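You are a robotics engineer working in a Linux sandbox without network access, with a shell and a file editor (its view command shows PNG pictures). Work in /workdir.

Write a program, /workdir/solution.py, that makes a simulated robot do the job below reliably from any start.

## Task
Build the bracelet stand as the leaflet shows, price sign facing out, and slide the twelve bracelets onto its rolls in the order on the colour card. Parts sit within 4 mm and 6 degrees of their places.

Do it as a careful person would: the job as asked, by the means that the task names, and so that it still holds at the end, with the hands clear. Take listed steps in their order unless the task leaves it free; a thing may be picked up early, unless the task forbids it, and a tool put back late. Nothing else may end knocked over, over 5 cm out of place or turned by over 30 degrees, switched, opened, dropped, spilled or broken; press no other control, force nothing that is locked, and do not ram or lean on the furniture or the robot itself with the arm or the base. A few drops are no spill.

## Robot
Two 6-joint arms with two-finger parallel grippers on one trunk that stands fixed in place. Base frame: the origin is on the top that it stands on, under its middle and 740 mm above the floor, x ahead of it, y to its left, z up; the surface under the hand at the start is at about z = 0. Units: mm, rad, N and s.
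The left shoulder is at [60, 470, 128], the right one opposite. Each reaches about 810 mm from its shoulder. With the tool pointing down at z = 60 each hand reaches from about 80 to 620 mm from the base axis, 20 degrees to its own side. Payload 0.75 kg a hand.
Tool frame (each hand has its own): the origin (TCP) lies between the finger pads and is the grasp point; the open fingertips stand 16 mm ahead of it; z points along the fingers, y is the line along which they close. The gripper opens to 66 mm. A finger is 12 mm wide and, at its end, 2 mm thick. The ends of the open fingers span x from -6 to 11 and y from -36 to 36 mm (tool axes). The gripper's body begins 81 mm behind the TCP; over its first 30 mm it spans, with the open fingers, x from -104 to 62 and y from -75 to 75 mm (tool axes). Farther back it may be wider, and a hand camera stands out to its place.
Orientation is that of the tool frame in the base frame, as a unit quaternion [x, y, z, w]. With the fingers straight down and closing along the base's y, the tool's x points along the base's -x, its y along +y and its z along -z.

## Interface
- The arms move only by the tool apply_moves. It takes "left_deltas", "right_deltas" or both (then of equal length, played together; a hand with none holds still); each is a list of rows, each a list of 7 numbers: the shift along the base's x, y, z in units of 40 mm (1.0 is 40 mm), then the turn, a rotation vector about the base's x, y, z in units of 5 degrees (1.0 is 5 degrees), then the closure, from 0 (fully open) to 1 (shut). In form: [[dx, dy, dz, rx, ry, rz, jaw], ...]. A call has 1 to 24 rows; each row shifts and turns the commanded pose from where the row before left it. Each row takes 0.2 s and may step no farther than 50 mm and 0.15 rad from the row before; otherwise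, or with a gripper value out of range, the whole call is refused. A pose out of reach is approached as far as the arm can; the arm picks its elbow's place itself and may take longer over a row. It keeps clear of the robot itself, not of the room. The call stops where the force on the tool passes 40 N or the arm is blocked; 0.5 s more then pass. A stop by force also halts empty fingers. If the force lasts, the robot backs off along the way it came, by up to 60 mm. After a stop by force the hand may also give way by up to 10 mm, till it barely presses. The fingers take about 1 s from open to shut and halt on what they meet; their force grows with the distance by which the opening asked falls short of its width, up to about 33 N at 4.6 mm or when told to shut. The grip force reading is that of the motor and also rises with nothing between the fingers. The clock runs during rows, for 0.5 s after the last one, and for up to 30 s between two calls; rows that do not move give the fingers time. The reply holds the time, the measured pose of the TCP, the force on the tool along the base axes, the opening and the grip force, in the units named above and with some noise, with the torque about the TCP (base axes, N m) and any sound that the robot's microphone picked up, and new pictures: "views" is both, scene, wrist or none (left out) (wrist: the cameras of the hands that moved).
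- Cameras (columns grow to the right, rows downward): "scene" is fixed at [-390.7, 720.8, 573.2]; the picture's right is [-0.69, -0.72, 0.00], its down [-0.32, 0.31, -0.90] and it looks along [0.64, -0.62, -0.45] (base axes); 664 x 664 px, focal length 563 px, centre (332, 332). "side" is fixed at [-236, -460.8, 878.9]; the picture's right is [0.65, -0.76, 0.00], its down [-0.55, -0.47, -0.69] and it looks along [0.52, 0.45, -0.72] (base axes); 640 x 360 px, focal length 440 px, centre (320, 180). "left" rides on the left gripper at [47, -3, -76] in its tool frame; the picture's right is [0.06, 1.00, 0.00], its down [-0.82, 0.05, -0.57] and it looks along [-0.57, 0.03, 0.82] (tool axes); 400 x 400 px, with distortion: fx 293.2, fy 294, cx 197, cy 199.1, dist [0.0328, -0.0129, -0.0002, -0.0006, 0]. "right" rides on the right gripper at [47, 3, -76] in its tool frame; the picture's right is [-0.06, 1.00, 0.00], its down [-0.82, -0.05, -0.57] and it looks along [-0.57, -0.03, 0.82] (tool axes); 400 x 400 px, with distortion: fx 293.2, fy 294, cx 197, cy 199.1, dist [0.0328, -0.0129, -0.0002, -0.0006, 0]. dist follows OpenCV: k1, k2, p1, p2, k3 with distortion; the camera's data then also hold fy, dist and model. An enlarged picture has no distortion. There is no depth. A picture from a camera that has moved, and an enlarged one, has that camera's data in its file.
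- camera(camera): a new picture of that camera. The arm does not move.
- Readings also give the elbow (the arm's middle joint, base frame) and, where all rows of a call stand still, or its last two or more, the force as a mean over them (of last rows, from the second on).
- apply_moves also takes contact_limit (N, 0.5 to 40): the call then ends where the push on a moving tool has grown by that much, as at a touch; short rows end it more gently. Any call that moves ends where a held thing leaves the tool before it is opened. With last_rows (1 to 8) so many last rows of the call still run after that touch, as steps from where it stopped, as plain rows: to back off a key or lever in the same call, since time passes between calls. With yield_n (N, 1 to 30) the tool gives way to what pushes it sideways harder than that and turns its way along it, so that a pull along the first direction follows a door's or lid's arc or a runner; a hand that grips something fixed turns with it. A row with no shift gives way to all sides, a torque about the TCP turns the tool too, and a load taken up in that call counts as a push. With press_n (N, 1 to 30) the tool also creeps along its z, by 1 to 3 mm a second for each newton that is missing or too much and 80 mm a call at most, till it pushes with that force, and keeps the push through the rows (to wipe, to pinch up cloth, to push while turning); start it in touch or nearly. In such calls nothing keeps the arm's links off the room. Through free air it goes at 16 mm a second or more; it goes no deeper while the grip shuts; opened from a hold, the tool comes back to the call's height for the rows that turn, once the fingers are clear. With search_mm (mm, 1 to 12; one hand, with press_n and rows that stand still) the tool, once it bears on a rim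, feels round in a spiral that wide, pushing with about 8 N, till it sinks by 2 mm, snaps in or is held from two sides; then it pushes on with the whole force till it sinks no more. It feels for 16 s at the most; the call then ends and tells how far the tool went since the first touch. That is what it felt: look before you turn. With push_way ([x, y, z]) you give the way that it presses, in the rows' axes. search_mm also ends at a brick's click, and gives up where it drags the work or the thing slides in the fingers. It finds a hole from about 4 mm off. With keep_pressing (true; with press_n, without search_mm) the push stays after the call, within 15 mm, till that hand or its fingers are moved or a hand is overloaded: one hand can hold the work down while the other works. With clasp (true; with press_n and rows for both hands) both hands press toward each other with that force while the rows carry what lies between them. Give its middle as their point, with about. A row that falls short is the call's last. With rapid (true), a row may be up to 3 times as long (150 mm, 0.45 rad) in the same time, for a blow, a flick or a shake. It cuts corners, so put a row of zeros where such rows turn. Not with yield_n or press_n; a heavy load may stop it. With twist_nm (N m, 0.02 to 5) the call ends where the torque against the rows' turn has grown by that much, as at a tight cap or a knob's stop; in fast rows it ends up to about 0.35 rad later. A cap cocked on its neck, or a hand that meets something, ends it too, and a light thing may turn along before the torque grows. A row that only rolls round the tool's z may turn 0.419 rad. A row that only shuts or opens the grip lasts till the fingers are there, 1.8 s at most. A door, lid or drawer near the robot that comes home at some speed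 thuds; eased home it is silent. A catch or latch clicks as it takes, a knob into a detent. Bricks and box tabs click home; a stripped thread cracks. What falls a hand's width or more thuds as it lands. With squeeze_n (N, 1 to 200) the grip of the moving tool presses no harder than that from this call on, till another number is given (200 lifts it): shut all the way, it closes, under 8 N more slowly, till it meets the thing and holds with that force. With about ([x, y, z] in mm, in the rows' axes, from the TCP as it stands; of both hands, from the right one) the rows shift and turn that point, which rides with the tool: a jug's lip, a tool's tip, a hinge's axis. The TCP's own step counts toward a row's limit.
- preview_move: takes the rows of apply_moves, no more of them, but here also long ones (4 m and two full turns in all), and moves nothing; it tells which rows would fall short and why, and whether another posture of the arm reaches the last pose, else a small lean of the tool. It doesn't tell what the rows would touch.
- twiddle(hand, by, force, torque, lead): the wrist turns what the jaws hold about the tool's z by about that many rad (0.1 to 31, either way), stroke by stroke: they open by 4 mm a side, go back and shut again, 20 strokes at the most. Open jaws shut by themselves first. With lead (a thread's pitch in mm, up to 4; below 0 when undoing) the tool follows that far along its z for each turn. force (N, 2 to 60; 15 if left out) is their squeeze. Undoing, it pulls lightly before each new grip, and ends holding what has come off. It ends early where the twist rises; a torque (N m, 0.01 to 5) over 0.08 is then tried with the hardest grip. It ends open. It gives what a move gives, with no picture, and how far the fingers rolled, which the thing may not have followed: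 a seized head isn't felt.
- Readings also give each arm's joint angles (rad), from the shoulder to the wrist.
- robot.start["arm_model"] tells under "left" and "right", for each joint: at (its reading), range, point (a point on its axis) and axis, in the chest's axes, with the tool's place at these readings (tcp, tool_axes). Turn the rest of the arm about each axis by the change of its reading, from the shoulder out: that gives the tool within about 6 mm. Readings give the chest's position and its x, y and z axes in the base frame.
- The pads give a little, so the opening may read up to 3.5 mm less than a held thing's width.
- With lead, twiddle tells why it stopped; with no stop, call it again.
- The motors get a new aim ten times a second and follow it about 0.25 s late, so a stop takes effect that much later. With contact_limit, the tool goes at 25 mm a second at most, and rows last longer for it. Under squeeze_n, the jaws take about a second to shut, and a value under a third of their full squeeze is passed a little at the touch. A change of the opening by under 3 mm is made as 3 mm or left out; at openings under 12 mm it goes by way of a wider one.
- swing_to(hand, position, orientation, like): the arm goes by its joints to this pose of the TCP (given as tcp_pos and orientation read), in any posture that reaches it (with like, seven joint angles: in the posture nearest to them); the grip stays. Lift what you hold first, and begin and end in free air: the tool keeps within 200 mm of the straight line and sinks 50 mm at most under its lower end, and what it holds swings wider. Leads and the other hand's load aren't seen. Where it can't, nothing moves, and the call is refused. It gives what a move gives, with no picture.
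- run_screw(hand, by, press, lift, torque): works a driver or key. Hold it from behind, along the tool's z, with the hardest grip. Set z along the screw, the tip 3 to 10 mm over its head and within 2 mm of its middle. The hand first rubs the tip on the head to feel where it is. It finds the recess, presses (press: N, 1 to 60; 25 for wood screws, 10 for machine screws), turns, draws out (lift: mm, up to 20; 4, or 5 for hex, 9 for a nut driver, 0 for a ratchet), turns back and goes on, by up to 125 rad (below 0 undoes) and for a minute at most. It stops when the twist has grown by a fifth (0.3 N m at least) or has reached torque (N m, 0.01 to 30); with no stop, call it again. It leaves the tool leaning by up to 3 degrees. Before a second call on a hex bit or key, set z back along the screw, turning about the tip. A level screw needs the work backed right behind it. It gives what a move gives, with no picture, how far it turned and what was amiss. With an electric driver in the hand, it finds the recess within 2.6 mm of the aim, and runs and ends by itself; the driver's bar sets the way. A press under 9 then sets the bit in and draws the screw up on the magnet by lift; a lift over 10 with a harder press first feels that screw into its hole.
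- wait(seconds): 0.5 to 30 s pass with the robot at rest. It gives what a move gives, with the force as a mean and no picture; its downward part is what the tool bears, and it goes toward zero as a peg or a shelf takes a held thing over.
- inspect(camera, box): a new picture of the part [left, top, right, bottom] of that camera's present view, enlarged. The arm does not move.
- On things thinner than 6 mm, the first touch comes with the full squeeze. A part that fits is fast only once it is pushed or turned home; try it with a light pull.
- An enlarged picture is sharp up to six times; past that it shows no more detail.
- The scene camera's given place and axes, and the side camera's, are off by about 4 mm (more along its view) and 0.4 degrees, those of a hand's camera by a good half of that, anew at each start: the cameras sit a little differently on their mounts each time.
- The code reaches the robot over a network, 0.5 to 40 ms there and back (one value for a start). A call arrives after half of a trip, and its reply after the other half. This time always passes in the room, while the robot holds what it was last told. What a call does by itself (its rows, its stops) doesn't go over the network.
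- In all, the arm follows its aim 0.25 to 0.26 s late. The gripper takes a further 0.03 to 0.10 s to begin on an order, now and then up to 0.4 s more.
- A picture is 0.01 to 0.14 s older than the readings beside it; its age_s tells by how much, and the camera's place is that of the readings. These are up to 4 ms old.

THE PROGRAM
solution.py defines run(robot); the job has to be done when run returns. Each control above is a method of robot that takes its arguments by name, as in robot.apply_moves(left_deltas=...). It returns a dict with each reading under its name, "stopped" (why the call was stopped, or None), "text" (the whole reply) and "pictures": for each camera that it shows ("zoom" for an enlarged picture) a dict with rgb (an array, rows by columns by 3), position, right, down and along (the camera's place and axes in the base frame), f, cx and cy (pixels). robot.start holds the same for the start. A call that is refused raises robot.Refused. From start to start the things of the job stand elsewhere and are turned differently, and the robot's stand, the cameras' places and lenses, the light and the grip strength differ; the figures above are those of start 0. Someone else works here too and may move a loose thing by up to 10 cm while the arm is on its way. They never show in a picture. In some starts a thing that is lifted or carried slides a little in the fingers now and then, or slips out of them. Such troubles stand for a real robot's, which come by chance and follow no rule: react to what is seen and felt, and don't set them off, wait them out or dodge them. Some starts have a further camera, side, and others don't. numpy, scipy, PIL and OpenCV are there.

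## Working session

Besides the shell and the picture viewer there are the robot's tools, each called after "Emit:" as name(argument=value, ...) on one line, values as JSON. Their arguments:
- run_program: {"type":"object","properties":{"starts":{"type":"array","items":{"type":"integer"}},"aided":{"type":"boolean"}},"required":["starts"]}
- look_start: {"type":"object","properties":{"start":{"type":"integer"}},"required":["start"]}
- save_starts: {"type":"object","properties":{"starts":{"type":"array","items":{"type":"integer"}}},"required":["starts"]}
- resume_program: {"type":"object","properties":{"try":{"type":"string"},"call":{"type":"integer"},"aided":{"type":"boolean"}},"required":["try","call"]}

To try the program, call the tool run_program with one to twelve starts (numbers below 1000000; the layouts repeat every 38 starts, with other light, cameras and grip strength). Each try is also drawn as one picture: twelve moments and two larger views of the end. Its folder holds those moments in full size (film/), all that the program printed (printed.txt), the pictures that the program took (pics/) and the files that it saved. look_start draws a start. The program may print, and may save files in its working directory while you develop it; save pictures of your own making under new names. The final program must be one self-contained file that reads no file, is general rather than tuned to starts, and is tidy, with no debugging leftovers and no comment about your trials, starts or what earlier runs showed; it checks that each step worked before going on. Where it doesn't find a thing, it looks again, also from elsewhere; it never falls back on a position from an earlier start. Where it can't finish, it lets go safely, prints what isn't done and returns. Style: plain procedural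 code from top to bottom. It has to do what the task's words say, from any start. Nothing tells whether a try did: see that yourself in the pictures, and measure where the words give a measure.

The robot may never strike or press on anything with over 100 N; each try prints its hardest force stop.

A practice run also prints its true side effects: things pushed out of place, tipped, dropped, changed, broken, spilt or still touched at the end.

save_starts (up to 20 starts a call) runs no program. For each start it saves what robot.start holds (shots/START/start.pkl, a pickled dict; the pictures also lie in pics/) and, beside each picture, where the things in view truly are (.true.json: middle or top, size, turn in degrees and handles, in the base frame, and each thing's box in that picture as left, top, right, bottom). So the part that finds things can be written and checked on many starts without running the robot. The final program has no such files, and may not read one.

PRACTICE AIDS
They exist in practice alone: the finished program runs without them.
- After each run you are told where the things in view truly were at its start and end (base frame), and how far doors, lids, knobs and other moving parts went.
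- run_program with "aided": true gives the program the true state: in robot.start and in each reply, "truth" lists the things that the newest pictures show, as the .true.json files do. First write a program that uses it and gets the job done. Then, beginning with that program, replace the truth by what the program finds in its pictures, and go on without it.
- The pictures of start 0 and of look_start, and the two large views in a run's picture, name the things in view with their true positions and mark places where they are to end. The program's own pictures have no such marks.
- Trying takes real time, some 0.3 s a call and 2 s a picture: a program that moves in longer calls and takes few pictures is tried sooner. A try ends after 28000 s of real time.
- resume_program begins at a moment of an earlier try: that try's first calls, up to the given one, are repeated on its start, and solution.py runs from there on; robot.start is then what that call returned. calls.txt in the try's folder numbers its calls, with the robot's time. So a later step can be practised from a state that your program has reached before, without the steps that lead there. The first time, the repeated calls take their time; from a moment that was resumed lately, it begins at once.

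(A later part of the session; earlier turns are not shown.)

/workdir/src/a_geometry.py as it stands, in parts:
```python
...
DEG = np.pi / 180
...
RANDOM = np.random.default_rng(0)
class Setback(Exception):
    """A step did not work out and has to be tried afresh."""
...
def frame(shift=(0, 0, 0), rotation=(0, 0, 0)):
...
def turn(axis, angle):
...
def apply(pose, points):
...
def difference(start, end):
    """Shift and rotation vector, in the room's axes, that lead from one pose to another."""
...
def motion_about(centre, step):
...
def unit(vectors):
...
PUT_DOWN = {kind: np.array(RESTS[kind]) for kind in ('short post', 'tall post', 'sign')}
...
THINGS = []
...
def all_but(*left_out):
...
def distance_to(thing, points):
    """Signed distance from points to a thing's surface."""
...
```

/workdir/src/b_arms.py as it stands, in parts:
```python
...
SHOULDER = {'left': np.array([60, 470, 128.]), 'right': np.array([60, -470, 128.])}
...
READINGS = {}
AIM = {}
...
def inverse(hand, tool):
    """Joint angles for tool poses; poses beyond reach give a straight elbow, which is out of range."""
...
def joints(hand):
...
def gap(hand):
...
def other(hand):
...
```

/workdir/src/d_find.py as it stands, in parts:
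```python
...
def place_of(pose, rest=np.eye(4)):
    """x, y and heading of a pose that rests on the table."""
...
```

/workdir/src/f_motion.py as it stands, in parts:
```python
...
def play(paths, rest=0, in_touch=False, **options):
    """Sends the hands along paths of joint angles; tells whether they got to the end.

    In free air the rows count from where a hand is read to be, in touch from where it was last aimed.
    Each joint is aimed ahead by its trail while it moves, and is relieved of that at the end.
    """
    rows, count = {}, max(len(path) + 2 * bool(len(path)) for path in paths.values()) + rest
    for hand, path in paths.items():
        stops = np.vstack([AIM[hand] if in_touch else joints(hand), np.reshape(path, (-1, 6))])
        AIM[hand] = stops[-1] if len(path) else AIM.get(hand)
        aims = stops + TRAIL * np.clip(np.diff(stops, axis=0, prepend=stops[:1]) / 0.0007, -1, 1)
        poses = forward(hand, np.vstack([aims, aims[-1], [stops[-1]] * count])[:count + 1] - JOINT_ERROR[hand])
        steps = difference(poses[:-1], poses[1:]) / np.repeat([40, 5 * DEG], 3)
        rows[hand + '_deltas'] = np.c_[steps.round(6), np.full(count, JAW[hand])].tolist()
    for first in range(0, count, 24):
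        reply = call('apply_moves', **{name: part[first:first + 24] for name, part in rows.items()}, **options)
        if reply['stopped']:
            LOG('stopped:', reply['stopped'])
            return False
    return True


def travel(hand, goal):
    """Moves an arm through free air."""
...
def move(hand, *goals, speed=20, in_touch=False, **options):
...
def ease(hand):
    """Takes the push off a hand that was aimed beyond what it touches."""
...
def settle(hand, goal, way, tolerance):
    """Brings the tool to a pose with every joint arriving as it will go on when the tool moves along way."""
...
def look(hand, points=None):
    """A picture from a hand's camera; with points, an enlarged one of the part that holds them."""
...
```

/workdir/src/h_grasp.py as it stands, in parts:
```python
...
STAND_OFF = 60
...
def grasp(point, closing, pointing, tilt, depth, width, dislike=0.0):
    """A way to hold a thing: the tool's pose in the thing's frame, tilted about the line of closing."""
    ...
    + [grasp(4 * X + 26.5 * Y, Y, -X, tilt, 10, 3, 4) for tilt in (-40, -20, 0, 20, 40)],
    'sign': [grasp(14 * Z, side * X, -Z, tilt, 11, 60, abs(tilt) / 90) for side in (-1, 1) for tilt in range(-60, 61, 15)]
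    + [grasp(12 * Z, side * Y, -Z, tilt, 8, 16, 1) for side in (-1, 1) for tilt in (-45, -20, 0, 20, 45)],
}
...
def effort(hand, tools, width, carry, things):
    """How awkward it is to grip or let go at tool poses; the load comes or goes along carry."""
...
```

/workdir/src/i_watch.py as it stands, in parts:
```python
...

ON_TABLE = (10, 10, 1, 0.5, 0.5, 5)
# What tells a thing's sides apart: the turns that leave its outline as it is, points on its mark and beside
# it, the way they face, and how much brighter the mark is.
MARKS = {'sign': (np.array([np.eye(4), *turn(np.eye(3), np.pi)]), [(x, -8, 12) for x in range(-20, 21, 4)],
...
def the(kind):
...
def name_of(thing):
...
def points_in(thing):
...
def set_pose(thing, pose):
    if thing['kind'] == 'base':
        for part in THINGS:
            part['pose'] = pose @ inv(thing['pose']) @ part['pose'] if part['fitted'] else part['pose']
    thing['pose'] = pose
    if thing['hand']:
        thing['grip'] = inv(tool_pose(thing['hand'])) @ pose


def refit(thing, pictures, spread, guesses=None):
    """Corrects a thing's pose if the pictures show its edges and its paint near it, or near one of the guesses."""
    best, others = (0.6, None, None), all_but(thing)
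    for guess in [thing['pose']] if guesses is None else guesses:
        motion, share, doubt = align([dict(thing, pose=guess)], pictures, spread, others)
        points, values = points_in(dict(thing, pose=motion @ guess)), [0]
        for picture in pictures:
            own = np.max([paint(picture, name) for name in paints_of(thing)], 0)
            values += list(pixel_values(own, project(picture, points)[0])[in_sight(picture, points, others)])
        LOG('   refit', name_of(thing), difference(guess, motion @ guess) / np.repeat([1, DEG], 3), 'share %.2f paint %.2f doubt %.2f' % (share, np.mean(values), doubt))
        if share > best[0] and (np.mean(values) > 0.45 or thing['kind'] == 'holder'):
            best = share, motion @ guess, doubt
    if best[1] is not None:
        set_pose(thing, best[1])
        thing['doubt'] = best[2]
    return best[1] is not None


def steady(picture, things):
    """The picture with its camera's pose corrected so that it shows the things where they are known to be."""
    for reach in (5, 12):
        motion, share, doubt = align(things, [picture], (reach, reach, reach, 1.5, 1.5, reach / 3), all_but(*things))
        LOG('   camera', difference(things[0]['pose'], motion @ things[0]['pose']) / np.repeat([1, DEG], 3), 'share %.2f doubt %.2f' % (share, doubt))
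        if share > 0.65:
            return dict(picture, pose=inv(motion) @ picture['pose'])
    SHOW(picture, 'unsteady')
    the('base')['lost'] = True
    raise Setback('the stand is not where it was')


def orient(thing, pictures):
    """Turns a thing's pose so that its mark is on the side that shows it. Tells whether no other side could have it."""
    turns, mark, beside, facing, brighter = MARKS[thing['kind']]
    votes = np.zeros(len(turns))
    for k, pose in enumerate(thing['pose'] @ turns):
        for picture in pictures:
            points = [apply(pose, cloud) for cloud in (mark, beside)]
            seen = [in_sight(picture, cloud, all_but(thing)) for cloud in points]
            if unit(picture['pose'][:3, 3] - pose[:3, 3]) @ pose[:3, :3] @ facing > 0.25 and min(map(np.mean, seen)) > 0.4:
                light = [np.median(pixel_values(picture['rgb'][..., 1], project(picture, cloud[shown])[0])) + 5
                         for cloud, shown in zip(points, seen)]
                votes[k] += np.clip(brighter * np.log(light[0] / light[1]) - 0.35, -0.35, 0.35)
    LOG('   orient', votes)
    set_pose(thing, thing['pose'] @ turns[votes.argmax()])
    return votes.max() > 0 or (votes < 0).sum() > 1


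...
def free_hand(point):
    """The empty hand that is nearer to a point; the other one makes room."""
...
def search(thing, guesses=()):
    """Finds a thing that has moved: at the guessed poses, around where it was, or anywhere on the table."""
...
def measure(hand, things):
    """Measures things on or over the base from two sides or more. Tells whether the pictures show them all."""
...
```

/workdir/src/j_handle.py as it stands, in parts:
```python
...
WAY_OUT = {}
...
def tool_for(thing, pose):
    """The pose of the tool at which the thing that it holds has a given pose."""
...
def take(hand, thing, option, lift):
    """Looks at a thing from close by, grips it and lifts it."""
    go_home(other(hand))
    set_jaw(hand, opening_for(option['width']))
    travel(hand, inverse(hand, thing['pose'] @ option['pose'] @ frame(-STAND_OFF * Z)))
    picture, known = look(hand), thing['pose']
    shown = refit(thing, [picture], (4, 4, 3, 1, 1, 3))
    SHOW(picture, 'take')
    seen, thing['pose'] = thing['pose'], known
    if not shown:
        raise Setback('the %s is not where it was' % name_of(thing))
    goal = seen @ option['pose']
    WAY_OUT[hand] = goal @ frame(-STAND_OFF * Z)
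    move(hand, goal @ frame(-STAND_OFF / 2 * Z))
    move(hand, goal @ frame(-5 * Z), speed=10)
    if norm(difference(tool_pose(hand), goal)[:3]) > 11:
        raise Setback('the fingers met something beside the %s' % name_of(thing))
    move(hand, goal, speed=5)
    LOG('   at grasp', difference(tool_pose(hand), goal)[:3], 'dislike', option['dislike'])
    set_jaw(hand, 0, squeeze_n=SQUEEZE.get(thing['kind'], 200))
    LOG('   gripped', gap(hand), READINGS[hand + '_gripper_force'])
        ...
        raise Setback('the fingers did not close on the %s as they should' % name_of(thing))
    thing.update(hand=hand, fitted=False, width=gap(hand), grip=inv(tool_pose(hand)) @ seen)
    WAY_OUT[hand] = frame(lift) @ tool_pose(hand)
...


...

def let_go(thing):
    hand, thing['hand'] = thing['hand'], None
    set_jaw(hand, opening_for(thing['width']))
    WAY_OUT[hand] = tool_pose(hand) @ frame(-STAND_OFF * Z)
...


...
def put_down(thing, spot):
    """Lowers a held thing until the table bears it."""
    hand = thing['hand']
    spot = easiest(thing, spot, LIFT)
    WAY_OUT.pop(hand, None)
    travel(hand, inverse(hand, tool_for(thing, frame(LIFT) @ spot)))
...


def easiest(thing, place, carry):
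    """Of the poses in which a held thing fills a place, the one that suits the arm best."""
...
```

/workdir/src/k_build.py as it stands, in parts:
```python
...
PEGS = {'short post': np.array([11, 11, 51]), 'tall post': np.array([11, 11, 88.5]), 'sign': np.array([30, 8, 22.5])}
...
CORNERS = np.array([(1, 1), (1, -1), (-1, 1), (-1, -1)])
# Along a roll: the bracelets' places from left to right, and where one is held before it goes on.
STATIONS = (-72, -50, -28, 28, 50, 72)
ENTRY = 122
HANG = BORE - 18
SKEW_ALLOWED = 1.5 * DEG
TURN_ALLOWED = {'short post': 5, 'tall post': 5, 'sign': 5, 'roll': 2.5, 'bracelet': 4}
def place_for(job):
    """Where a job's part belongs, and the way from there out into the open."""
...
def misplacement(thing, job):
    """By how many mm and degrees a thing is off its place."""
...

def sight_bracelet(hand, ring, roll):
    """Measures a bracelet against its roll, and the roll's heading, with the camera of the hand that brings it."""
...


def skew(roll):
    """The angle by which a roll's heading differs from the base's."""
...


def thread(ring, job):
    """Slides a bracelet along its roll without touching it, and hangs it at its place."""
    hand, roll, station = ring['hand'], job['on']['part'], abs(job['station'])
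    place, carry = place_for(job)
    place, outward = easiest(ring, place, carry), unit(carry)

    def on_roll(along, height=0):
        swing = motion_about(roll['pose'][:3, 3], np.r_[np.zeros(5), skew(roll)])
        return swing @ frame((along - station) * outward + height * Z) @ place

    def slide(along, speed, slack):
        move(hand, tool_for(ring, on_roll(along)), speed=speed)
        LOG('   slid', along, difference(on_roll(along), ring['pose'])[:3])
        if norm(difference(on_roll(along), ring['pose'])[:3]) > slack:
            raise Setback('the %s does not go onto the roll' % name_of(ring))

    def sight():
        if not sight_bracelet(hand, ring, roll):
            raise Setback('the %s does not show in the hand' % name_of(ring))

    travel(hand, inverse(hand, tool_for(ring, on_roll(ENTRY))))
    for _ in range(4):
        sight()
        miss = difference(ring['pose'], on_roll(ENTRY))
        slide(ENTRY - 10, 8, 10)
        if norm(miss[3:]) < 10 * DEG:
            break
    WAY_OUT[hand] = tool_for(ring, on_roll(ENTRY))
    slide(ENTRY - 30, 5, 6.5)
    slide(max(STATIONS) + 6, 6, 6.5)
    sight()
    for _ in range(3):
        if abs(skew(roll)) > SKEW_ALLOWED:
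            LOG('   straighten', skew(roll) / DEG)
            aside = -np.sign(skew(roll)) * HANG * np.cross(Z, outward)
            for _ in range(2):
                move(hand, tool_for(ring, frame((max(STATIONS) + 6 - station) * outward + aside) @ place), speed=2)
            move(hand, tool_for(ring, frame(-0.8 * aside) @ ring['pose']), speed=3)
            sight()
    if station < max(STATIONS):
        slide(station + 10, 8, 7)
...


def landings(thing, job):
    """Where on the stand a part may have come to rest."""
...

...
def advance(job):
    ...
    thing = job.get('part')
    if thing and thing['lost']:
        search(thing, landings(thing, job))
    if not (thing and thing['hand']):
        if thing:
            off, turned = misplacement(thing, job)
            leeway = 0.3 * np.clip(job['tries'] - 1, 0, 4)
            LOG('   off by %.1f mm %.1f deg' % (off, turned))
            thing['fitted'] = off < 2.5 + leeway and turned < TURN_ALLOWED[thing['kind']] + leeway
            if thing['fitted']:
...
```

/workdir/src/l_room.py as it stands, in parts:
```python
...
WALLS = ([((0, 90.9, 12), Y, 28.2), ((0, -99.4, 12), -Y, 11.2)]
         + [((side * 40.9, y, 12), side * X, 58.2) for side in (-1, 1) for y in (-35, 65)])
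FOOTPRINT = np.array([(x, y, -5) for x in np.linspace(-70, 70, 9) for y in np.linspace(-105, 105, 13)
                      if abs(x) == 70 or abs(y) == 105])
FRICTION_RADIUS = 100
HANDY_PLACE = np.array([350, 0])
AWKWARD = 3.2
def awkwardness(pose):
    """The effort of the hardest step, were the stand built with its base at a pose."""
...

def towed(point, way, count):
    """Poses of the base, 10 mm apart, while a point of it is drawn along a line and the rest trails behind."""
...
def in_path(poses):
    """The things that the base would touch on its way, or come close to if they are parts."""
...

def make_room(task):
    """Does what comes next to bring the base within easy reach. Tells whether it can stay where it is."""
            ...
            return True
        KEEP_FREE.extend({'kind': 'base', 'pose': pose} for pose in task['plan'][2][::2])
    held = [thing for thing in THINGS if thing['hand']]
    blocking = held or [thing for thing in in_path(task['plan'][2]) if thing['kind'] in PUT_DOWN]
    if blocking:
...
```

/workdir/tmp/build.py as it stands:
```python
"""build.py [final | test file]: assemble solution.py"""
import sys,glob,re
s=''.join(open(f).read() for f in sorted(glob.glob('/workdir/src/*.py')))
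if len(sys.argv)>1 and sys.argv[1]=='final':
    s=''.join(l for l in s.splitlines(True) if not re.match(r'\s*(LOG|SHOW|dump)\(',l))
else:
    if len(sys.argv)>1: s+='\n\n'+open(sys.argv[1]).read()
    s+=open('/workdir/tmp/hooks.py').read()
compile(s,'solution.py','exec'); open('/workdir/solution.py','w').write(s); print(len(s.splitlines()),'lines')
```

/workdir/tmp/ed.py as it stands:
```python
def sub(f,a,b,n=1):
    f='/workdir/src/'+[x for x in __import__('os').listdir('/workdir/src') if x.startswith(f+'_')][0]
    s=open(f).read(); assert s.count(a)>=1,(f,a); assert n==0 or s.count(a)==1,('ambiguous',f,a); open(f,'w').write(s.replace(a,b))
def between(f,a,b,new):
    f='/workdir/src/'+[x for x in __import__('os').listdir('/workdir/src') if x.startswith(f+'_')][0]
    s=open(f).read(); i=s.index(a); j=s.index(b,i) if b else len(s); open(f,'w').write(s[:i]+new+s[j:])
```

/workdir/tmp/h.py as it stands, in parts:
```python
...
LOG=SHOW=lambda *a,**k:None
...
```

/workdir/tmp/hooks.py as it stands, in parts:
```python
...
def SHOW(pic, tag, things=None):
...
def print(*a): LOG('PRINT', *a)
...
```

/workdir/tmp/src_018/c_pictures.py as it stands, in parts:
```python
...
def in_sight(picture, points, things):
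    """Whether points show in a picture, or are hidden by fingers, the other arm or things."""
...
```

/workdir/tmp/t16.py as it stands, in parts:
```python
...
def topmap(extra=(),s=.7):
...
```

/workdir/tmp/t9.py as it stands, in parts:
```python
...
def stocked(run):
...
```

View /workdir/tmp/s.jpg

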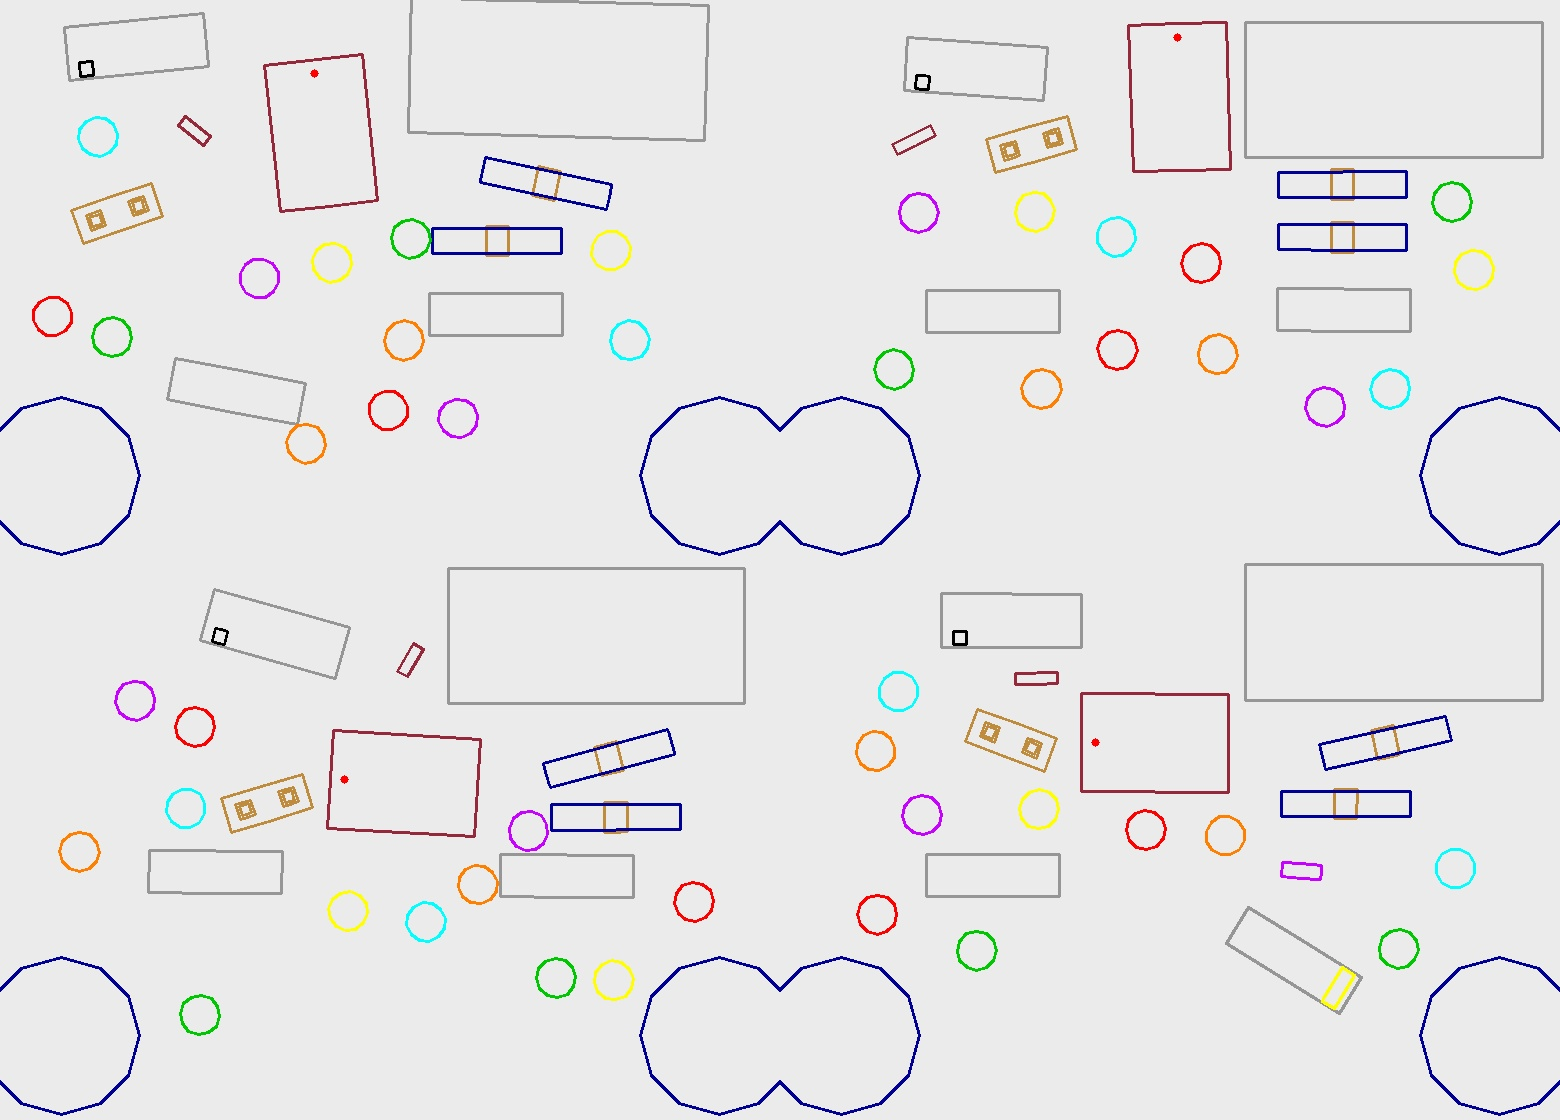

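```bash
cd /workdir/tmp; cat > p1.py <<'E'
from ed import *
sub('f',"""            LOG('stopped:', reply['stopped'])
""","""            LOG('stopped:', reply['stopped'])
            AIM.update({hand: joints(hand) for hand in paths})
""")
sub('h',"for tilt in range(-60, 61, 15)]\n    + [grasp(12","for tilt in range(-60, 61, 10)]\n    + [grasp(12")
sub('i',"""    if thing['kind'] == 'base':
        for part in THINGS:
            part['pose'] = pose @ inv(thing['pose']) @ part['pose'] if part['fitted'] else part['pose']
""","""    for part in THINGS:
        if part['on'] is thing or part['fitted'] and thing['kind'] == 'base':
            part['pose'] = pose @ inv(thing['pose']) @ part['pose']
""")
sub('i',"(np.mean(values) > 0.45 or thing['kind'] == 'holder')","np.mean(values) >= LEAST_PAINT.get(thing['kind'], 0.45)")
sub('i',"ON_TABLE = (10, 10, 1, 0.5, 0.5, 5)\n","ON_TABLE = (10, 10, 1, 0.5, 0.5, 5)\nLEAST_PAINT = {'holder': 0, 'sign': 0.2}\n")
sub('i',"return dict(picture, pose=inv(motion) @ picture['pose'])","return dict(picture, pose=inv(motion) @ picture['pose'], doubt=doubt)")
sub('i',"""    the('base')['lost'] = True
    raise Setback('the stand is not where it was')""","""    things[0]['lost'] = True
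    raise Setback('the %s is not where it was' % name_of(things[0]))""")
sub('i',"turns[votes.argmax()])","turns[np.argmax(votes + 0.01 * (thing['pose'] @ turns)[:, 2, 2])])")
sub('j',"thing.update(hand=hand, fitted=False,","thing.update(hand=hand, fitted=False, on=None,")
sub('j',"""    hand, thing['hand'] = thing['hand'], None
""","""    hand = thing['hand']
    thing.update(hand=None, lost=True)
""")
sub('j',"""    let_go(thing)
    thing['pose'] = spot
""","""    let_go(thing)
    thing.update(pose=spot, lost=False)
""")
sub('j',"""    move(hand, goal @ frame(-STAND_OFF / 2 * Z))
""","""    move(hand, goal @ frame(-STAND_OFF / 2 * Z))
    if gap(hand) - option['width'] < 9:
        settle(hand, goal @ frame(-20 * Z), goal[:3, 2], 1.5)
""")
between('k',"def sight_bracelet","def skew","")
between('k',"def thread","def landings",'''def thread(ring, job):
    """Slides a bracelet along its roll without touching it, and hangs it at its place."""
    hand, roll, station = ring['hand'], job['on']['part'], abs(job['station'])
    stand = [roll, the('base')] + [thing for thing in THINGS if thing['fitted'] and thing['kind'] in PEGS]
    place, carry = place_for(job)
    place, outward = easiest(ring, place, carry), unit(carry)

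    def on_roll(along, height=0):
        swing = motion_about(roll['pose'][:3, 3], np.r_[np.zeros(5), skew(roll)])
        return swing @ frame((along - station) * outward + height * Z) @ place

    def slide(along, speed, slack):
        move(hand, tool_for(ring, on_roll(along)), speed=speed)
        LOG('   slid', along, difference(on_roll(along), ring['pose'])[:3])
        if norm(difference(on_roll(along), ring['pose'])[:3]) > slack:
            raise Setback('the %s does not go onto the roll' % name_of(ring))

    def sight(spread=(5, 5, 5, 5, 5, 5)):
        picture = steady(look(hand), stand)
        hidden = in_sight(picture, points_in(ring), all_but(ring)).mean() < 0.15
        if not (hidden or refit(ring, [picture], spread)):
            SHOW(picture, 'no bracelet')
            raise Setback('the %s is not where it should be' % name_of(ring))
        SHOW(picture, 'bracelet')
        return not hidden and picture['doubt'] < 0.8

    def check_roll():
        roll['lost'] = not measure(other(hand), [roll])
        LOG('   skew', skew(roll) / DEG)
        if roll['lost']:
            raise Setback('the roll does not show on its post')

    travel(hand, inverse(hand, tool_for(ring, on_roll(ENTRY))))
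    if job['tries'] > 1 or job['station'] == STATIONS[-1]:
        check_roll()
    for _ in range(4):
        sight()
        miss = difference(ring['pose'], on_roll(ENTRY))
        slide(ENTRY - 10, 8, 10)
        if norm(miss[3:]) < 10 * DEG:
            break
    WAY_OUT[hand] = tool_for(ring, on_roll(ENTRY))
    slide(ENTRY - 30, 5, 6.5)
    slide(ROLL_END, 6, 6.5)
    sight()
    for _ in range(3):
        if abs(skew(roll)) > SKEW_ALLOWED:
            aside = -np.sign(skew(roll)) * HANG * np.cross(Z, outward)
            for _ in range(2):
                move(hand, tool_for(ring, frame((ROLL_END - station) * outward + aside) @ place), speed=2)
            move(hand, tool_for(ring, frame(-0.8 * aside) @ ring['pose']), speed=3)
            check_roll()
            WAY_OUT[hand] = tool_for(ring, on_roll(ENTRY))
            sight()
    if station < max(STATIONS):
        slide(station + 10, 8, 7)
        sight()
    for _ in range(5):
        move(hand, tool_for(ring, on_roll(station, 3 - HANG)), speed=3)
        LOG('   hung', difference(on_roll(station), ring['pose'])[:3])
        if abs(difference(on_roll(station), ring['pose'])[:3] @ outward) < 0.8:
            break
    let_go(ring)
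    ring.update(pose=on_roll(station, -HANG), on=roll)
    return sight((2, 2, 2, 3, 3, 3))


''')
sub('k',"ENTRY = 122\n","ENTRY = 122\nROLL_END = 78\n")
sub('k',"# Along a roll: the bracelets' places from left to right, and where one is held before it goes on.","# Along a roll: the bracelets' places from left to right, where one is held before it goes on, and just after.")
sub('k',"SKEW_ALLOWED = 1.5 * DEG","SKEW_ALLOWED = 1.6 * DEG")
sub('k',"""        search(thing, landings(thing, job))
""","""        search(thing, landings(thing, job))
        if landings(thing, job) and thing['pose'][2, 3] > 35:
            thing['lost'] = True
            thing['lost'] = not measure(free_hand(thing['pose'][:3, 3]), [thing])
""")
between('l',"def towed","def make_room",'''def remoteness(poses):
    """A rough measure of how far the base is from lying handy, with its front where a wrist can get to."""
    front = apply(poses, [-175 * Y])[..., 0, :2]
    reach = np.min([norm(front - SHOULDER[hand][:2], axis=-1) for hand in HANDS], 0)
    return norm(poses[..., :2, 3] - HANDY_PLACE, axis=-1) / 100 + (reach - 520).clip(0) / 30


def tow_paths(point, outward, count):
    """Poses of the base while a point of it is drawn along random lines with one bend, and the rest trails behind."""
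    poses = [np.tile(the('base')['pose'], (count, 1, 1))]
    angles, bends = np.cumsum(RANDOM.normal(0, (0.7, 1), (count, 2)), 1), RANDOM.integers(4, 24, count)
    for row in range(18):
        ways = 20 * (poses[0] @ turn(Z, np.where(2 * row < bends, *angles.T)))[:, :3, :3] @ outward
        pins = apply(poses[-1], [point])[:, 0]
        levers = pins - poses[-1][:, :3, 3]
        swings = np.cross(levers, ways) * Z / ((levers ** 2).sum(1, keepdims=True) + FRICTION_RADIUS ** 2)
        poses.append(motion_about(pins, np.c_[ways, swings]) @ poses[-1])
    return np.stack(poses, 1)


def brushes(paths, thing):
    """For each pose of the paths, whether the base has come too close to a thing by then."""
    room = distance_to(thing, apply(paths, FOOTPRINT)).min(-1)
    return np.minimum.accumulate(room, -1) < np.minimum(18 if thing['kind'] in PUT_DOWN else 12, room[..., :1] - 2)


def tow_grasp(poses, point, outward, width):
    """Cost, hand and grasp for holding a wall of the base along a path."""
    things = [thing for thing in all_but(the('base')) if not brushes(poses, thing)[-1]]
    options = [grasp(point, side * outward, -Z, tilt, 10, width, abs(tilt) / 60) for side in (-1, 1) for tilt in range(-40, 41, 10)]
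    return min(((effort(hand, poses @ option['pose'], width, 0 * Z, things).max() + option['dislike'], hand, option)
                for hand in HANDS for option in options), key=lambda way: way[0])


def plan_tow():
    """The best way to draw the base to where the stand is easier to build, or None if it is as well left."""
    base, candidates = the('base'), []
    awkward = awkwardness(base['pose'])
    LOG('awkward', awkward)
    if awkward < AWKWARD:
        return None
    for wall in WALLS:
        if tow_grasp(base['pose'][None], *wall)[0] < np.inf:
            paths = tow_paths(*wall[:2], 400)
            trouble = 0.5 + 0.03 * np.arange(paths.shape[1])
            for thing in all_but(base):
                trouble = trouble + brushes(paths, thing) * (0.15 if thing['kind'] in ('bracelet', 'roll', 'sign') else 99)
            rough = trouble + remoteness(paths)
            candidates += [(rough[k, end], trouble[k, end], paths[k, :end + 1], wall) for k, end in enumerate(rough.argmin(1))]
    best, tried = (awkward + 0.3 * remoteness(base['pose']), None), [base['pose']]
    for _, trouble, poses, wall in sorted(candidates, key=lambda candidate: candidate[0]):
        if len(tried) < 40 and norm(difference(np.array(tried), poses[-1]) * np.repeat([1, 120], 3), axis=1).min() > 18:
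            tried.append(poses[-1])
            cost, hand, option = tow_grasp(poses, *wall)
            cost = trouble + 0.2 * cost + 0.3 * remoteness(poses[-1])
            if cost < best[0] - 1:
                cost += awkwardness(poses[-1])
                LOG('  tow', wall[0], place_of(poses[-1]) * (1, 1, 1 / DEG), hand, trouble, 'cost', cost)
                best = min(best, (cost, (hand, option, poses)), key=lambda plan: plan[0])
    return best[1]


def tow(hand, option, poses):
    base = the('base')
    try:
        take(hand, base, option, 0 * Z)
        move(hand, *tool_for(base, poses[1:] @ inv(poses[0]) @ base['pose']), speed=7, in_touch=True)
        LOG('   towed', place_of(base['pose']) * (1, 1, 1 / DEG), place_of(poses[-1]) * (1, 1, 1 / DEG), READINGS[hand + '_ft_force'], gap(hand))
        ease(hand)
    finally:
        base['lost'] = True
        if base['hand']:
            let_go(base)


''')
sub('l',"task['plan'][2][::2])","task['plan'][2])")
sub('l',"[thing for thing in in_path(task['plan'][2]) if thing['kind'] in PUT_DOWN]","[thing for thing in THINGS if thing['kind'] in PUT_DOWN and brushes(task['plan'][2], thing)[-1]]")
E
python3 p1.py; cat > t10.py <<'E'
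from t16 import *
import h
ims=[]
for run in ('008_start0','008_start56','008_start2','008_start49'):
    stocked(run); t0=time.time()
    for t in THINGS: t.setdefault('on',None)
    logs=[]; h.LOG=lambda *a:logs.append(a)
    plan=plan_tow()
    print(run,(place_of(the('base')['pose'])*(1,1,1/DEG)).round(),'awk %.1f'%logs[0][1],len(logs),'%.1fs'%(time.time()-t0),plan and (plan[0],plan[1]['width'],round(plan[1]['dislike']*60),(place_of(plan[2][-1])*(1,1,1/DEG)).round(),[name_of(t) for t in all_but(the('base')) if brushes(plan[2],t)[-1]],'%.1f'%awkwardness(plan[2][-1])))
    ims.append(topmap([{'kind':'base','pose':p} for p in plan[2][::-3]] if plan else [])[:,100:880])
cv2.imwrite('s.jpg',np.vstack([np.hstack(ims[:2]),np.hstack(ims[2:])]))
E
python3 t10.py
```

```text
008_start0 [550.  98.  96.] awk 20.0 17 20.7s ('left', 58.2, 10, array([337., 120., 114.]), ['orange bracelet', 'yellow bracelet', 'purple bracelet'], '1.1')
008_start56 [601. -14.  92.] awk 20.0 12 17.7s ('left', 58.2, 30, array([306.,  16., 120.]), ['red bracelet', 'orange bracelet', 'teal bracelet', 'red bracelet'], '1.6')
008_start2 [421. -20. 177.] awk 2.6 1 0.7s None
008_start49 [479.  22. 180.] awk 3.3 26 25.9s ('left', 11.2, 10, array([ 348.,   -1., -115.]), ['red bracelet', 'orange bracelet'], '1.0')
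```

View /workdir/tmp/s.jpg

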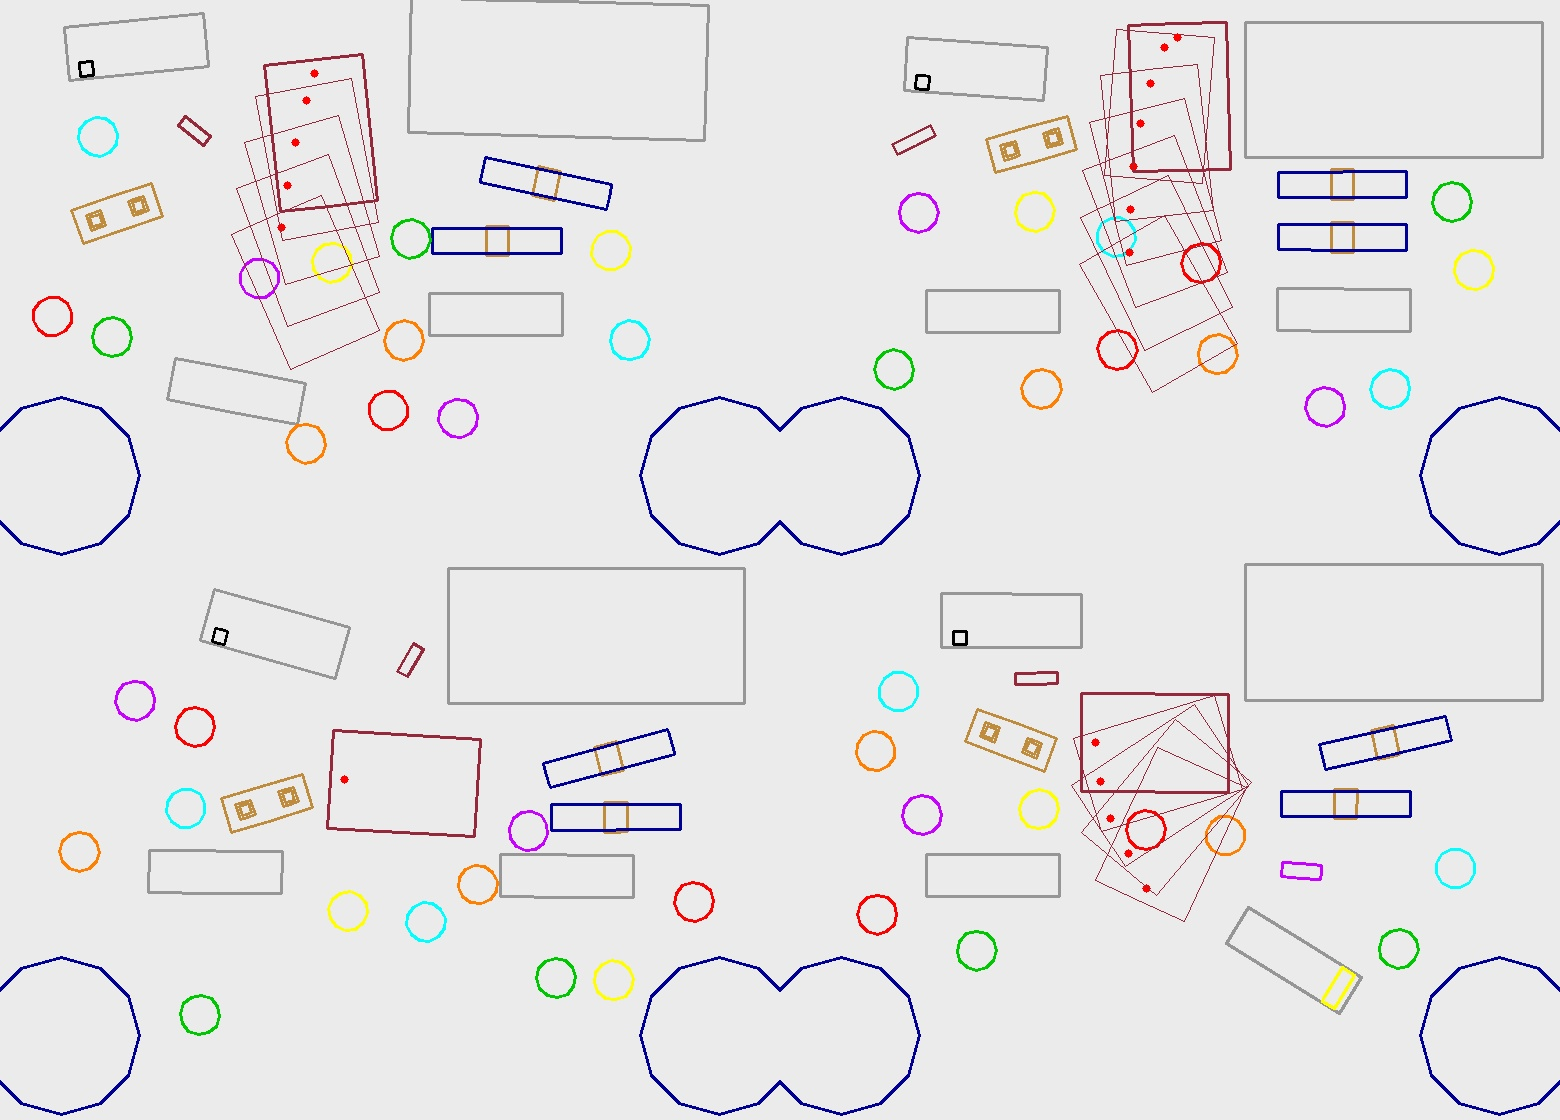

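```bash
cd /workdir/tmp; cat > p2.py <<'E'
from ed import *
sub('k',"""    if thing and thing['lost']:
        search(thing, landings(thing, job))
        if landings(thing, job) and thing['pose'][2, 3] > 35:
            thing['lost'] = True
            thing['lost'] = not measure(free_hand(thing['pose'][:3, 3]), [thing])
""","""    if thing and thing['lost']:
        search(thing, landings(thing, job))
        if misplacement(thing, job)[0] < 15:
            thing['lost'] = True
            thing['lost'] = not measure(free_hand(thing['pose'][:3, 3]), [thing])
            if thing['lost']:
                return False
""")
E
python3 p2.py; cd ..; python3 tmp/build.py; cat > tmp/sum.sh <<'E'
#!/bin/bash
# one-line-per-event summary of runs given by number prefix
for n in "$@"; do for d in /workdir/runs/${n}*; do echo "#### $d"; 
grep -E "==|PRINT|off by|stopped|real time|TEXT|Trace|Error|skew|awkward|towed" $d/out.txt | awk '
/==/{sub(/^\[/,""); n=$1; sub(/\]/,"",n); $1="";$2=""; gsub(/bracelet/,""); gsub(/ +/," "); printf "%s%s%s:", (open?"| ":""), n, $0; open=1; next}
/off by/{printf " %s/%s ", $4, $6; open=1; next}
/skew/{printf " skew%.1f ", $3; open=1; next}
{if(open)print ""; open=0; sub(/PRINT /,""); print "    " substr($0,1,140)}' | uniq -f1 -c | sed 's/^ *1 //' | head -${N:-40}; done; done
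E
chmod +x tmp/sum.sh
```

```text
1917 lines
```

Emit:
run_program(starts=[0,13,11])

```text
start 0: the program ran to its end; ended at 1596 s after 744 calls; force stops 0; side effects: none; picture: runs/022_start0/film.png
truly, at the start (base frame, mm): weighted stand base middle [547.0, 102.0, 15.0], turned 96.0 degrees; short oak post middle [443.0, 362.0, 57.0], turned -71.0 degrees; velvet roll middle [395.0, -150.0, 21.0], turned -90.0 degrees; studded bracelet middle [540.0, 421.0, 10.0], turned -75.0 degrees; studded bracelet middle [104.0, 121.0, 10.0], turned -16.0 degrees; studded bracelet middle [362.0, 84.0, 10.0], turned -116.0 degrees; studded bracelet middle [153.0, 4.0, 10.0], turned 39.0 degrees; studded bracelet middle [396.0, -26.0, 10.0], turned 106.0 degrees; studded bracelet middle [142.0, -96.0, 10.0], turned -134.0 degrees; tall oak post middle [421.0, 422.0, 95.0], turned -71.0 degrees; velvet roll middle [477.0, -220.0, 21.0], turned -102.0 degrees; studded bracelet middle [284.0, 483.0, 10.0], turned 23.0 degrees; studded bracelet middle [341.0, 188.0, 10.0], turned 167.0 degrees; studded bracelet middle [255.0, 398.0, 10.0], turned -154.0 degrees; studded bracelet middle [382.0, -313.0, 10.0], turned -17.0 degrees; studded bracelet middle [254.0, -341.0, 10.0], turned 165.0 degrees
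truly, at the end (base frame, mm): weighted stand base middle [358.0, 150.0, 15.0], turned 115.0 degrees; short oak post middle [390.0, 165.0, 61.0], turned 24.0 degrees; velvet roll middle [390.0, 165.0, 116.0], turned -67.0 degrees; studded bracelet middle [279.0, 167.0, 184.0], turned 114.0 degrees; studded bracelet middle [269.0, 190.0, 184.0], turned 115.0 degrees; studded bracelet middle [288.0, 148.0, 184.0], turned 115.0 degrees; studded bracelet middle [329.0, 57.0, 184.0], turned -66.0 degrees; studded bracelet middle [311.0, 97.0, 184.0], turned -66.0 degrees; studded bracelet middle [320.0, 78.0, 184.0], turned -66.0 degrees; tall oak post middle [299.0, 123.0, 99.0], turned 25.0 degrees; velvet roll middle [300.0, 123.0, 191.0], turned -66.0 degrees; studded bracelet middle [378.0, 192.0, 109.0], turned 114.0 degrees; studded bracelet middle [361.0, 231.0, 109.0], turned 112.0 degrees; studded bracelet middle [370.0, 211.0, 109.0], turned 113.0 degrees; studded bracelet middle [401.0, 139.0, 109.0], turned -68.0 degrees; studded bracelet middle [418.0, 100.0, 109.0], turned -67.0 degrees

start 13: the program ran to its end; ended at 1395 s after 688 calls; force stops 0; side effects: none; picture: runs/022_start13/film.png
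truly, at the start (base frame, mm): weighted stand base middle [395.0, 100.0, 15.0], turned -90.0 degrees; short oak post middle [490.0, 318.0, 57.0], turned -90.0 degrees; velvet roll middle [395.0, -150.0, 21.0], turned -90.0 degrees; studded bracelet middle [305.0, 530.0, 10.0], turned -124.0 degrees; studded bracelet middle [531.0, 469.0, 10.0], turned 72.0 degrees; studded bracelet middle [398.0, 253.0, 10.0], turned 109.0 degrees; studded bracelet middle [470.0, -13.0, 10.0], turned 94.0 degrees; studded bracelet middle [366.0, -321.0, 10.0], turned 137.0 degrees; studded bracelet middle [326.0, -25.0, 10.0], turned -150.0 degrees; tall oak post middle [490.0, 382.0, 95.0], turned -90.0 degrees; velvet roll middle [469.0, -202.0, 21.0], turned -80.0 degrees; studded bracelet middle [574.0, 276.0, 10.0], turned 102.0 degrees; studded bracelet middle [395.0, 344.0, 10.0], turned 59.0 degrees; studded bracelet middle [163.0, 216.0, 10.0], turned -73.0 degrees; studded bracelet middle [190.0, -288.0, 10.0], turned 56.0 degrees; studded bracelet middle [182.0, -88.0, 10.0], turned 179.0 degrees
truly, at the end (base frame, mm): weighted stand base middle [395.0, 100.0, 15.0], turned -90.0 degrees; short oak post middle [360.0, 100.0, 61.0], turned 179.0 degrees; velvet roll middle [460.0, 100.0, 191.0], turned -90.0 degrees; studded bracelet middle [361.0, 172.0, 109.0], turned 89.0 degrees; studded bracelet middle [459.0, 29.0, 184.0], turned -90.0 degrees; studded bracelet middle [360.0, 129.0, 109.0], turned 90.0 degrees; studded bracelet middle [359.0, 71.0, 109.0], turned -91.0 degrees; studded bracelet middle [359.0, 51.0, 109.0], turned -91.0 degrees; studded bracelet middle [359.0, 29.0, 109.0], turned -91.0 degrees; tall oak post middle [460.0, 100.0, 99.0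], turned -90.0 degrees; velvet roll middle [360.0, 100.0, 116.0], turned -91.0 degrees; studded bracelet middle [460.0, 175.0, 184.0], turned 90.0 degrees; studded bracelet middle [460.0, 152.0, 184.0], turned 91.0 degrees; studded bracelet middle [460.0, 129.0, 184.0], turned 89.0 degrees; studded bracelet middle [460.0, 72.0, 184.0], turned -91.0 degrees; studded bracelet middle [459.0, 52.0, 184.0], turned -92.0 degrees

start 11: the program ran to its end; ended at 1830 s after 886 calls; force stops 0; side effects: none; picture: runs/022_start11/film.png
truly, at the start (base frame, mm): weighted stand base middle [481.0, 22.0, 15.0], turned 180.0 degrees; short oak post middle [474.0, 197.0, 57.0], turned -110.0 degrees; velvet roll middle [395.0, -250.0, 21.0], turned -90.0 degrees; studded bracelet middle [554.0, 387.0, 10.0], turned 80.0 degrees; studded bracelet middle [470.0, 420.0, 10.0], turned 92.0 degrees; studded bracelet middle [387.0, 188.0, 10.0], turned -118.0 degrees; studded bracelet middle [358.0, 35.0, 10.0], turned -95.0 degrees; studded bracelet middle [189.0, -326.0, 10.0], turned -173.0 degrees; studded bracelet middle [299.0, -188.0, 28.0], turned 176.0 degrees; tall oak post middle [496.0, 257.0, 95.0], turned -110.0 degrees; velvet roll middle [483.0, -307.0, 21.0], turned -77.0 degrees; studded bracelet middle [236.0, 415.0, 10.0], turned -155.0 degrees; studded bracelet middle [378.0, 353.0, 10.0], turned -111.0 degrees; studded bracelet middle [184.0, 273.0, 10.0], turned -122.0 degrees; studded bracelet middle [132.0, -240.0, 32.0], turned -122.0 degrees; studded bracelet middle [303.0, -407.0, 10.0], turned -77.0 degrees
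truly, at the end (base frame, mm): weighted stand base middle [377.0, -16.0, 15.0], turned 144.0 degrees; short oak post middle [398.0, 12.0, 61.0], turned 144.0 degrees; velvet roll middle [397.0, 13.0, 116.0], turned 144.0 degrees; studded bracelet middle [299.0, -39.0, 184.0], turned 144.0 degrees; studded bracelet middle [280.0, -26.0, 184.0], turned 144.0 degrees; studded bracelet middle [316.0, -52.0, 184.0], turned 145.0 degrees; studded bracelet middle [396.0, -110.0, 184.0], turned -36.0 degrees; studded bracelet middle [363.0, -86.0, 184.0], turned -35.0 degrees; studded bracelet middle [379.0, -97.0, 184.0], turned -35.0 degrees; tall oak post middle [338.0, -68.0, 99.0], turned -36.0 degrees; velvet roll middle [338.0, -68.0, 191.0], turned -36.0 degrees; studded bracelet middle [375.0, 29.0, 109.0], turned 144.0 degrees; studded bracelet middle [340.0, 55.0, 109.0], turned 144.0 degrees; studded bracelet middle [358.0, 42.0, 109.0], turned 144.0 degrees; studded bracelet middle [419.0, -3.0, 109.0], turned 144.0 degrees; studded bracelet middle [456.0, -30.0, 109.0], turned -36.0 degrees
```

```bash
cd /workdir; tmp/sum.sh 022; ls runs/022_start0 | grep -v "^v" | tr '\n' ' '
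```

```text
#### /workdir/runs/022_start0
    [61] awkward 20
    [63] Moving the yellow bracelet to a handier spot.
    [79] Moving the purple bracelet to a handier spot.
    [110]    towed [358.56 147.01 114.48] [336.74 131.19 111.11] [8.7, 0.4, -3.9] 58.4
    [113] Looking for the base
    [115] awkward 1.2993532040222289
115 short post: 0.7/0.5 | 150 roll: 0.6/0.3 | 190 yellow -28: 0.8/1.6 | 213 red 28: 0.6/2.1 | 240 orange -50: 1.6/2.8 | 265 green 50: 0.5/2.5 | 290 teal -72: 1.3/0.8 | 315 purple 72: skew-1.4  1.5/1.2 | 346 tall post: 1.0/0.1 | 385 roll: 0.7/0.6 | 426 green -28: 1.5/0.6 | 449 yellow 28:
    [451] Moving the yellow bracelet to a handier spot.
 216.9/90.0  0.8/1.3 | 495 purple -50: 0.9/1.6 | 519 teal 50: 1.7/1.4 | 542 red -72: 1.6/1.1 | 565 orange 72: skew-0.1  0.8/1.6 | 595 sign:
    [597] Moving the sign to a handier spot.
 299.5/151.3 
    [663] Trying again: the sign does not go in
    [666] Moving the sign to a handier spot.
 308.0/29.1  1.9/1.1 
    [742] The stand is built.
    [744] real time 678 cpu 97
#### /workdir/runs/022_start11
    [58] awkward 3.285851724060937
    [60] Moving the red bracelet to a handier spot.
    [80] Moving the orange bracelet to a handier spot.
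    [111]    towed [376.   -17.56 144.33] [347.91  -0.25 148.38] [10.3, 3.2, 0.1] 58.6
    [114] Looking for the base
    [116] awkward 1.7504459995625266
116 short post: 0.6/1.3 | 152 roll:
    [160] Trying again: the roll is not where it was
 279.6/53.6 
    [164] Trying again: the roll is not where it was
    [166] Looking for the roll
 346.0/51.9  0.8/1.1 | 205 yellow -28: 2.4/4.4  skew0.4  1.8/2.4 | 254 red 28: 1.3/1.6 | 279 orange -50:
    [293] Moving the orange bracelet to a handier spot.
 208.7/90.0 
    [321] Trying again: the orange bracelet does not go onto the roll
 skew1.0 
    [339] Trying again: the orange bracelet is not where it should be
 skew0.5  4.6/2.6 
    [370] Moving the orange bracelet to a handier spot.
    [370] Trying again: the orange bracelet is out of reach
 skew1.6 
    [384] Trying again: the orange bracelet does not go onto the roll
 skew0.1  1.1/0.5 | 406 green 50: 2.0/1.4 | 431 teal -72: 0.6/2.1 | 454 purple 72: skew0.2  0.7/0.7 | 486 tall post: 0.9/1.1 | 527 roll: 0.2/0.9 | 562 green -28: 2.8/1.3  skew1.1  2.2/3.8 | 612 yellow 28: 0.9/2.5 | 636 purple -50: 1.4/3.1 | 662 teal 50: 2.4/2.6 | 685 red -72: 3.8/9.2  skew0.5  1.3/1.2 | 739 orange 72: skew0.7 
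    [763] Trying again: the orange bracelet is not where it should be
 skew0.5  1.2/0.2 | 783 sign:
    [785] Moving the sign to a handier spot.
 87.4/15.2 
      2     [837] Trying again: the sign does not go in
 1.0/1.3 
    [884] The stand is built.
    [886] real time 797 cpu 125
#### /workdir/runs/022_start13
    [58] awkward 1.4563669082204769
58 short post: 0.4/0.8 | 93 roll: 0.7/0.2 | 130 yellow -28: 1.6/1.5 | 153 red 28: 0.3/2.0 | 178 orange -50:
    [195] Trying again: the orange bracelet is not where it should be
 skew-0.8  0.7/2.1 | 216 green 50: 2.4/1.4 | 239 teal -72: 0.9/1.0 | 260 purple 72: skew-0.8  0.6/1.5 | 289 tall post: 1.2/1.2 | 327 roll: 1.2/1.0 | 367 green -28: 2.2/1.1 | 391 yellow 28: 1.8/3.5 | 416 purple -50: 0.5/1.4 | 440 teal 50: 0.5/1.1 | 463 red -72: 2.7/0.5  skew-0.5  1.4/0.9 | 510 orange 72:
    [512] Moving the orange bracelet to a handier spot.
 263.3/90.0  skew-0.0  2.6/1.4  skew-0.3  0.7/1.4 | 587 sign:
    [590] Moving the sign to a handier spot.
 145.7/98.4 
      2     [640] Trying again: the sign does not go in
 1.0/1.4 
    [686] The stand is built.
    [688] real time 590 cpu 71
aligns.pkl calls.txt film film.png out.txt pics printed.txt s115.pkl s150.pkl s190.pkl s213.pkl s240.pkl s265.pkl s290.pkl s315.pkl s346.pkl s385.pkl s426.pkl s449.pkl s495.pkl s519.pkl s542.pkl s565.pkl s595.pkl s61.pkl s742.pkl solution.py state.pkl 
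```

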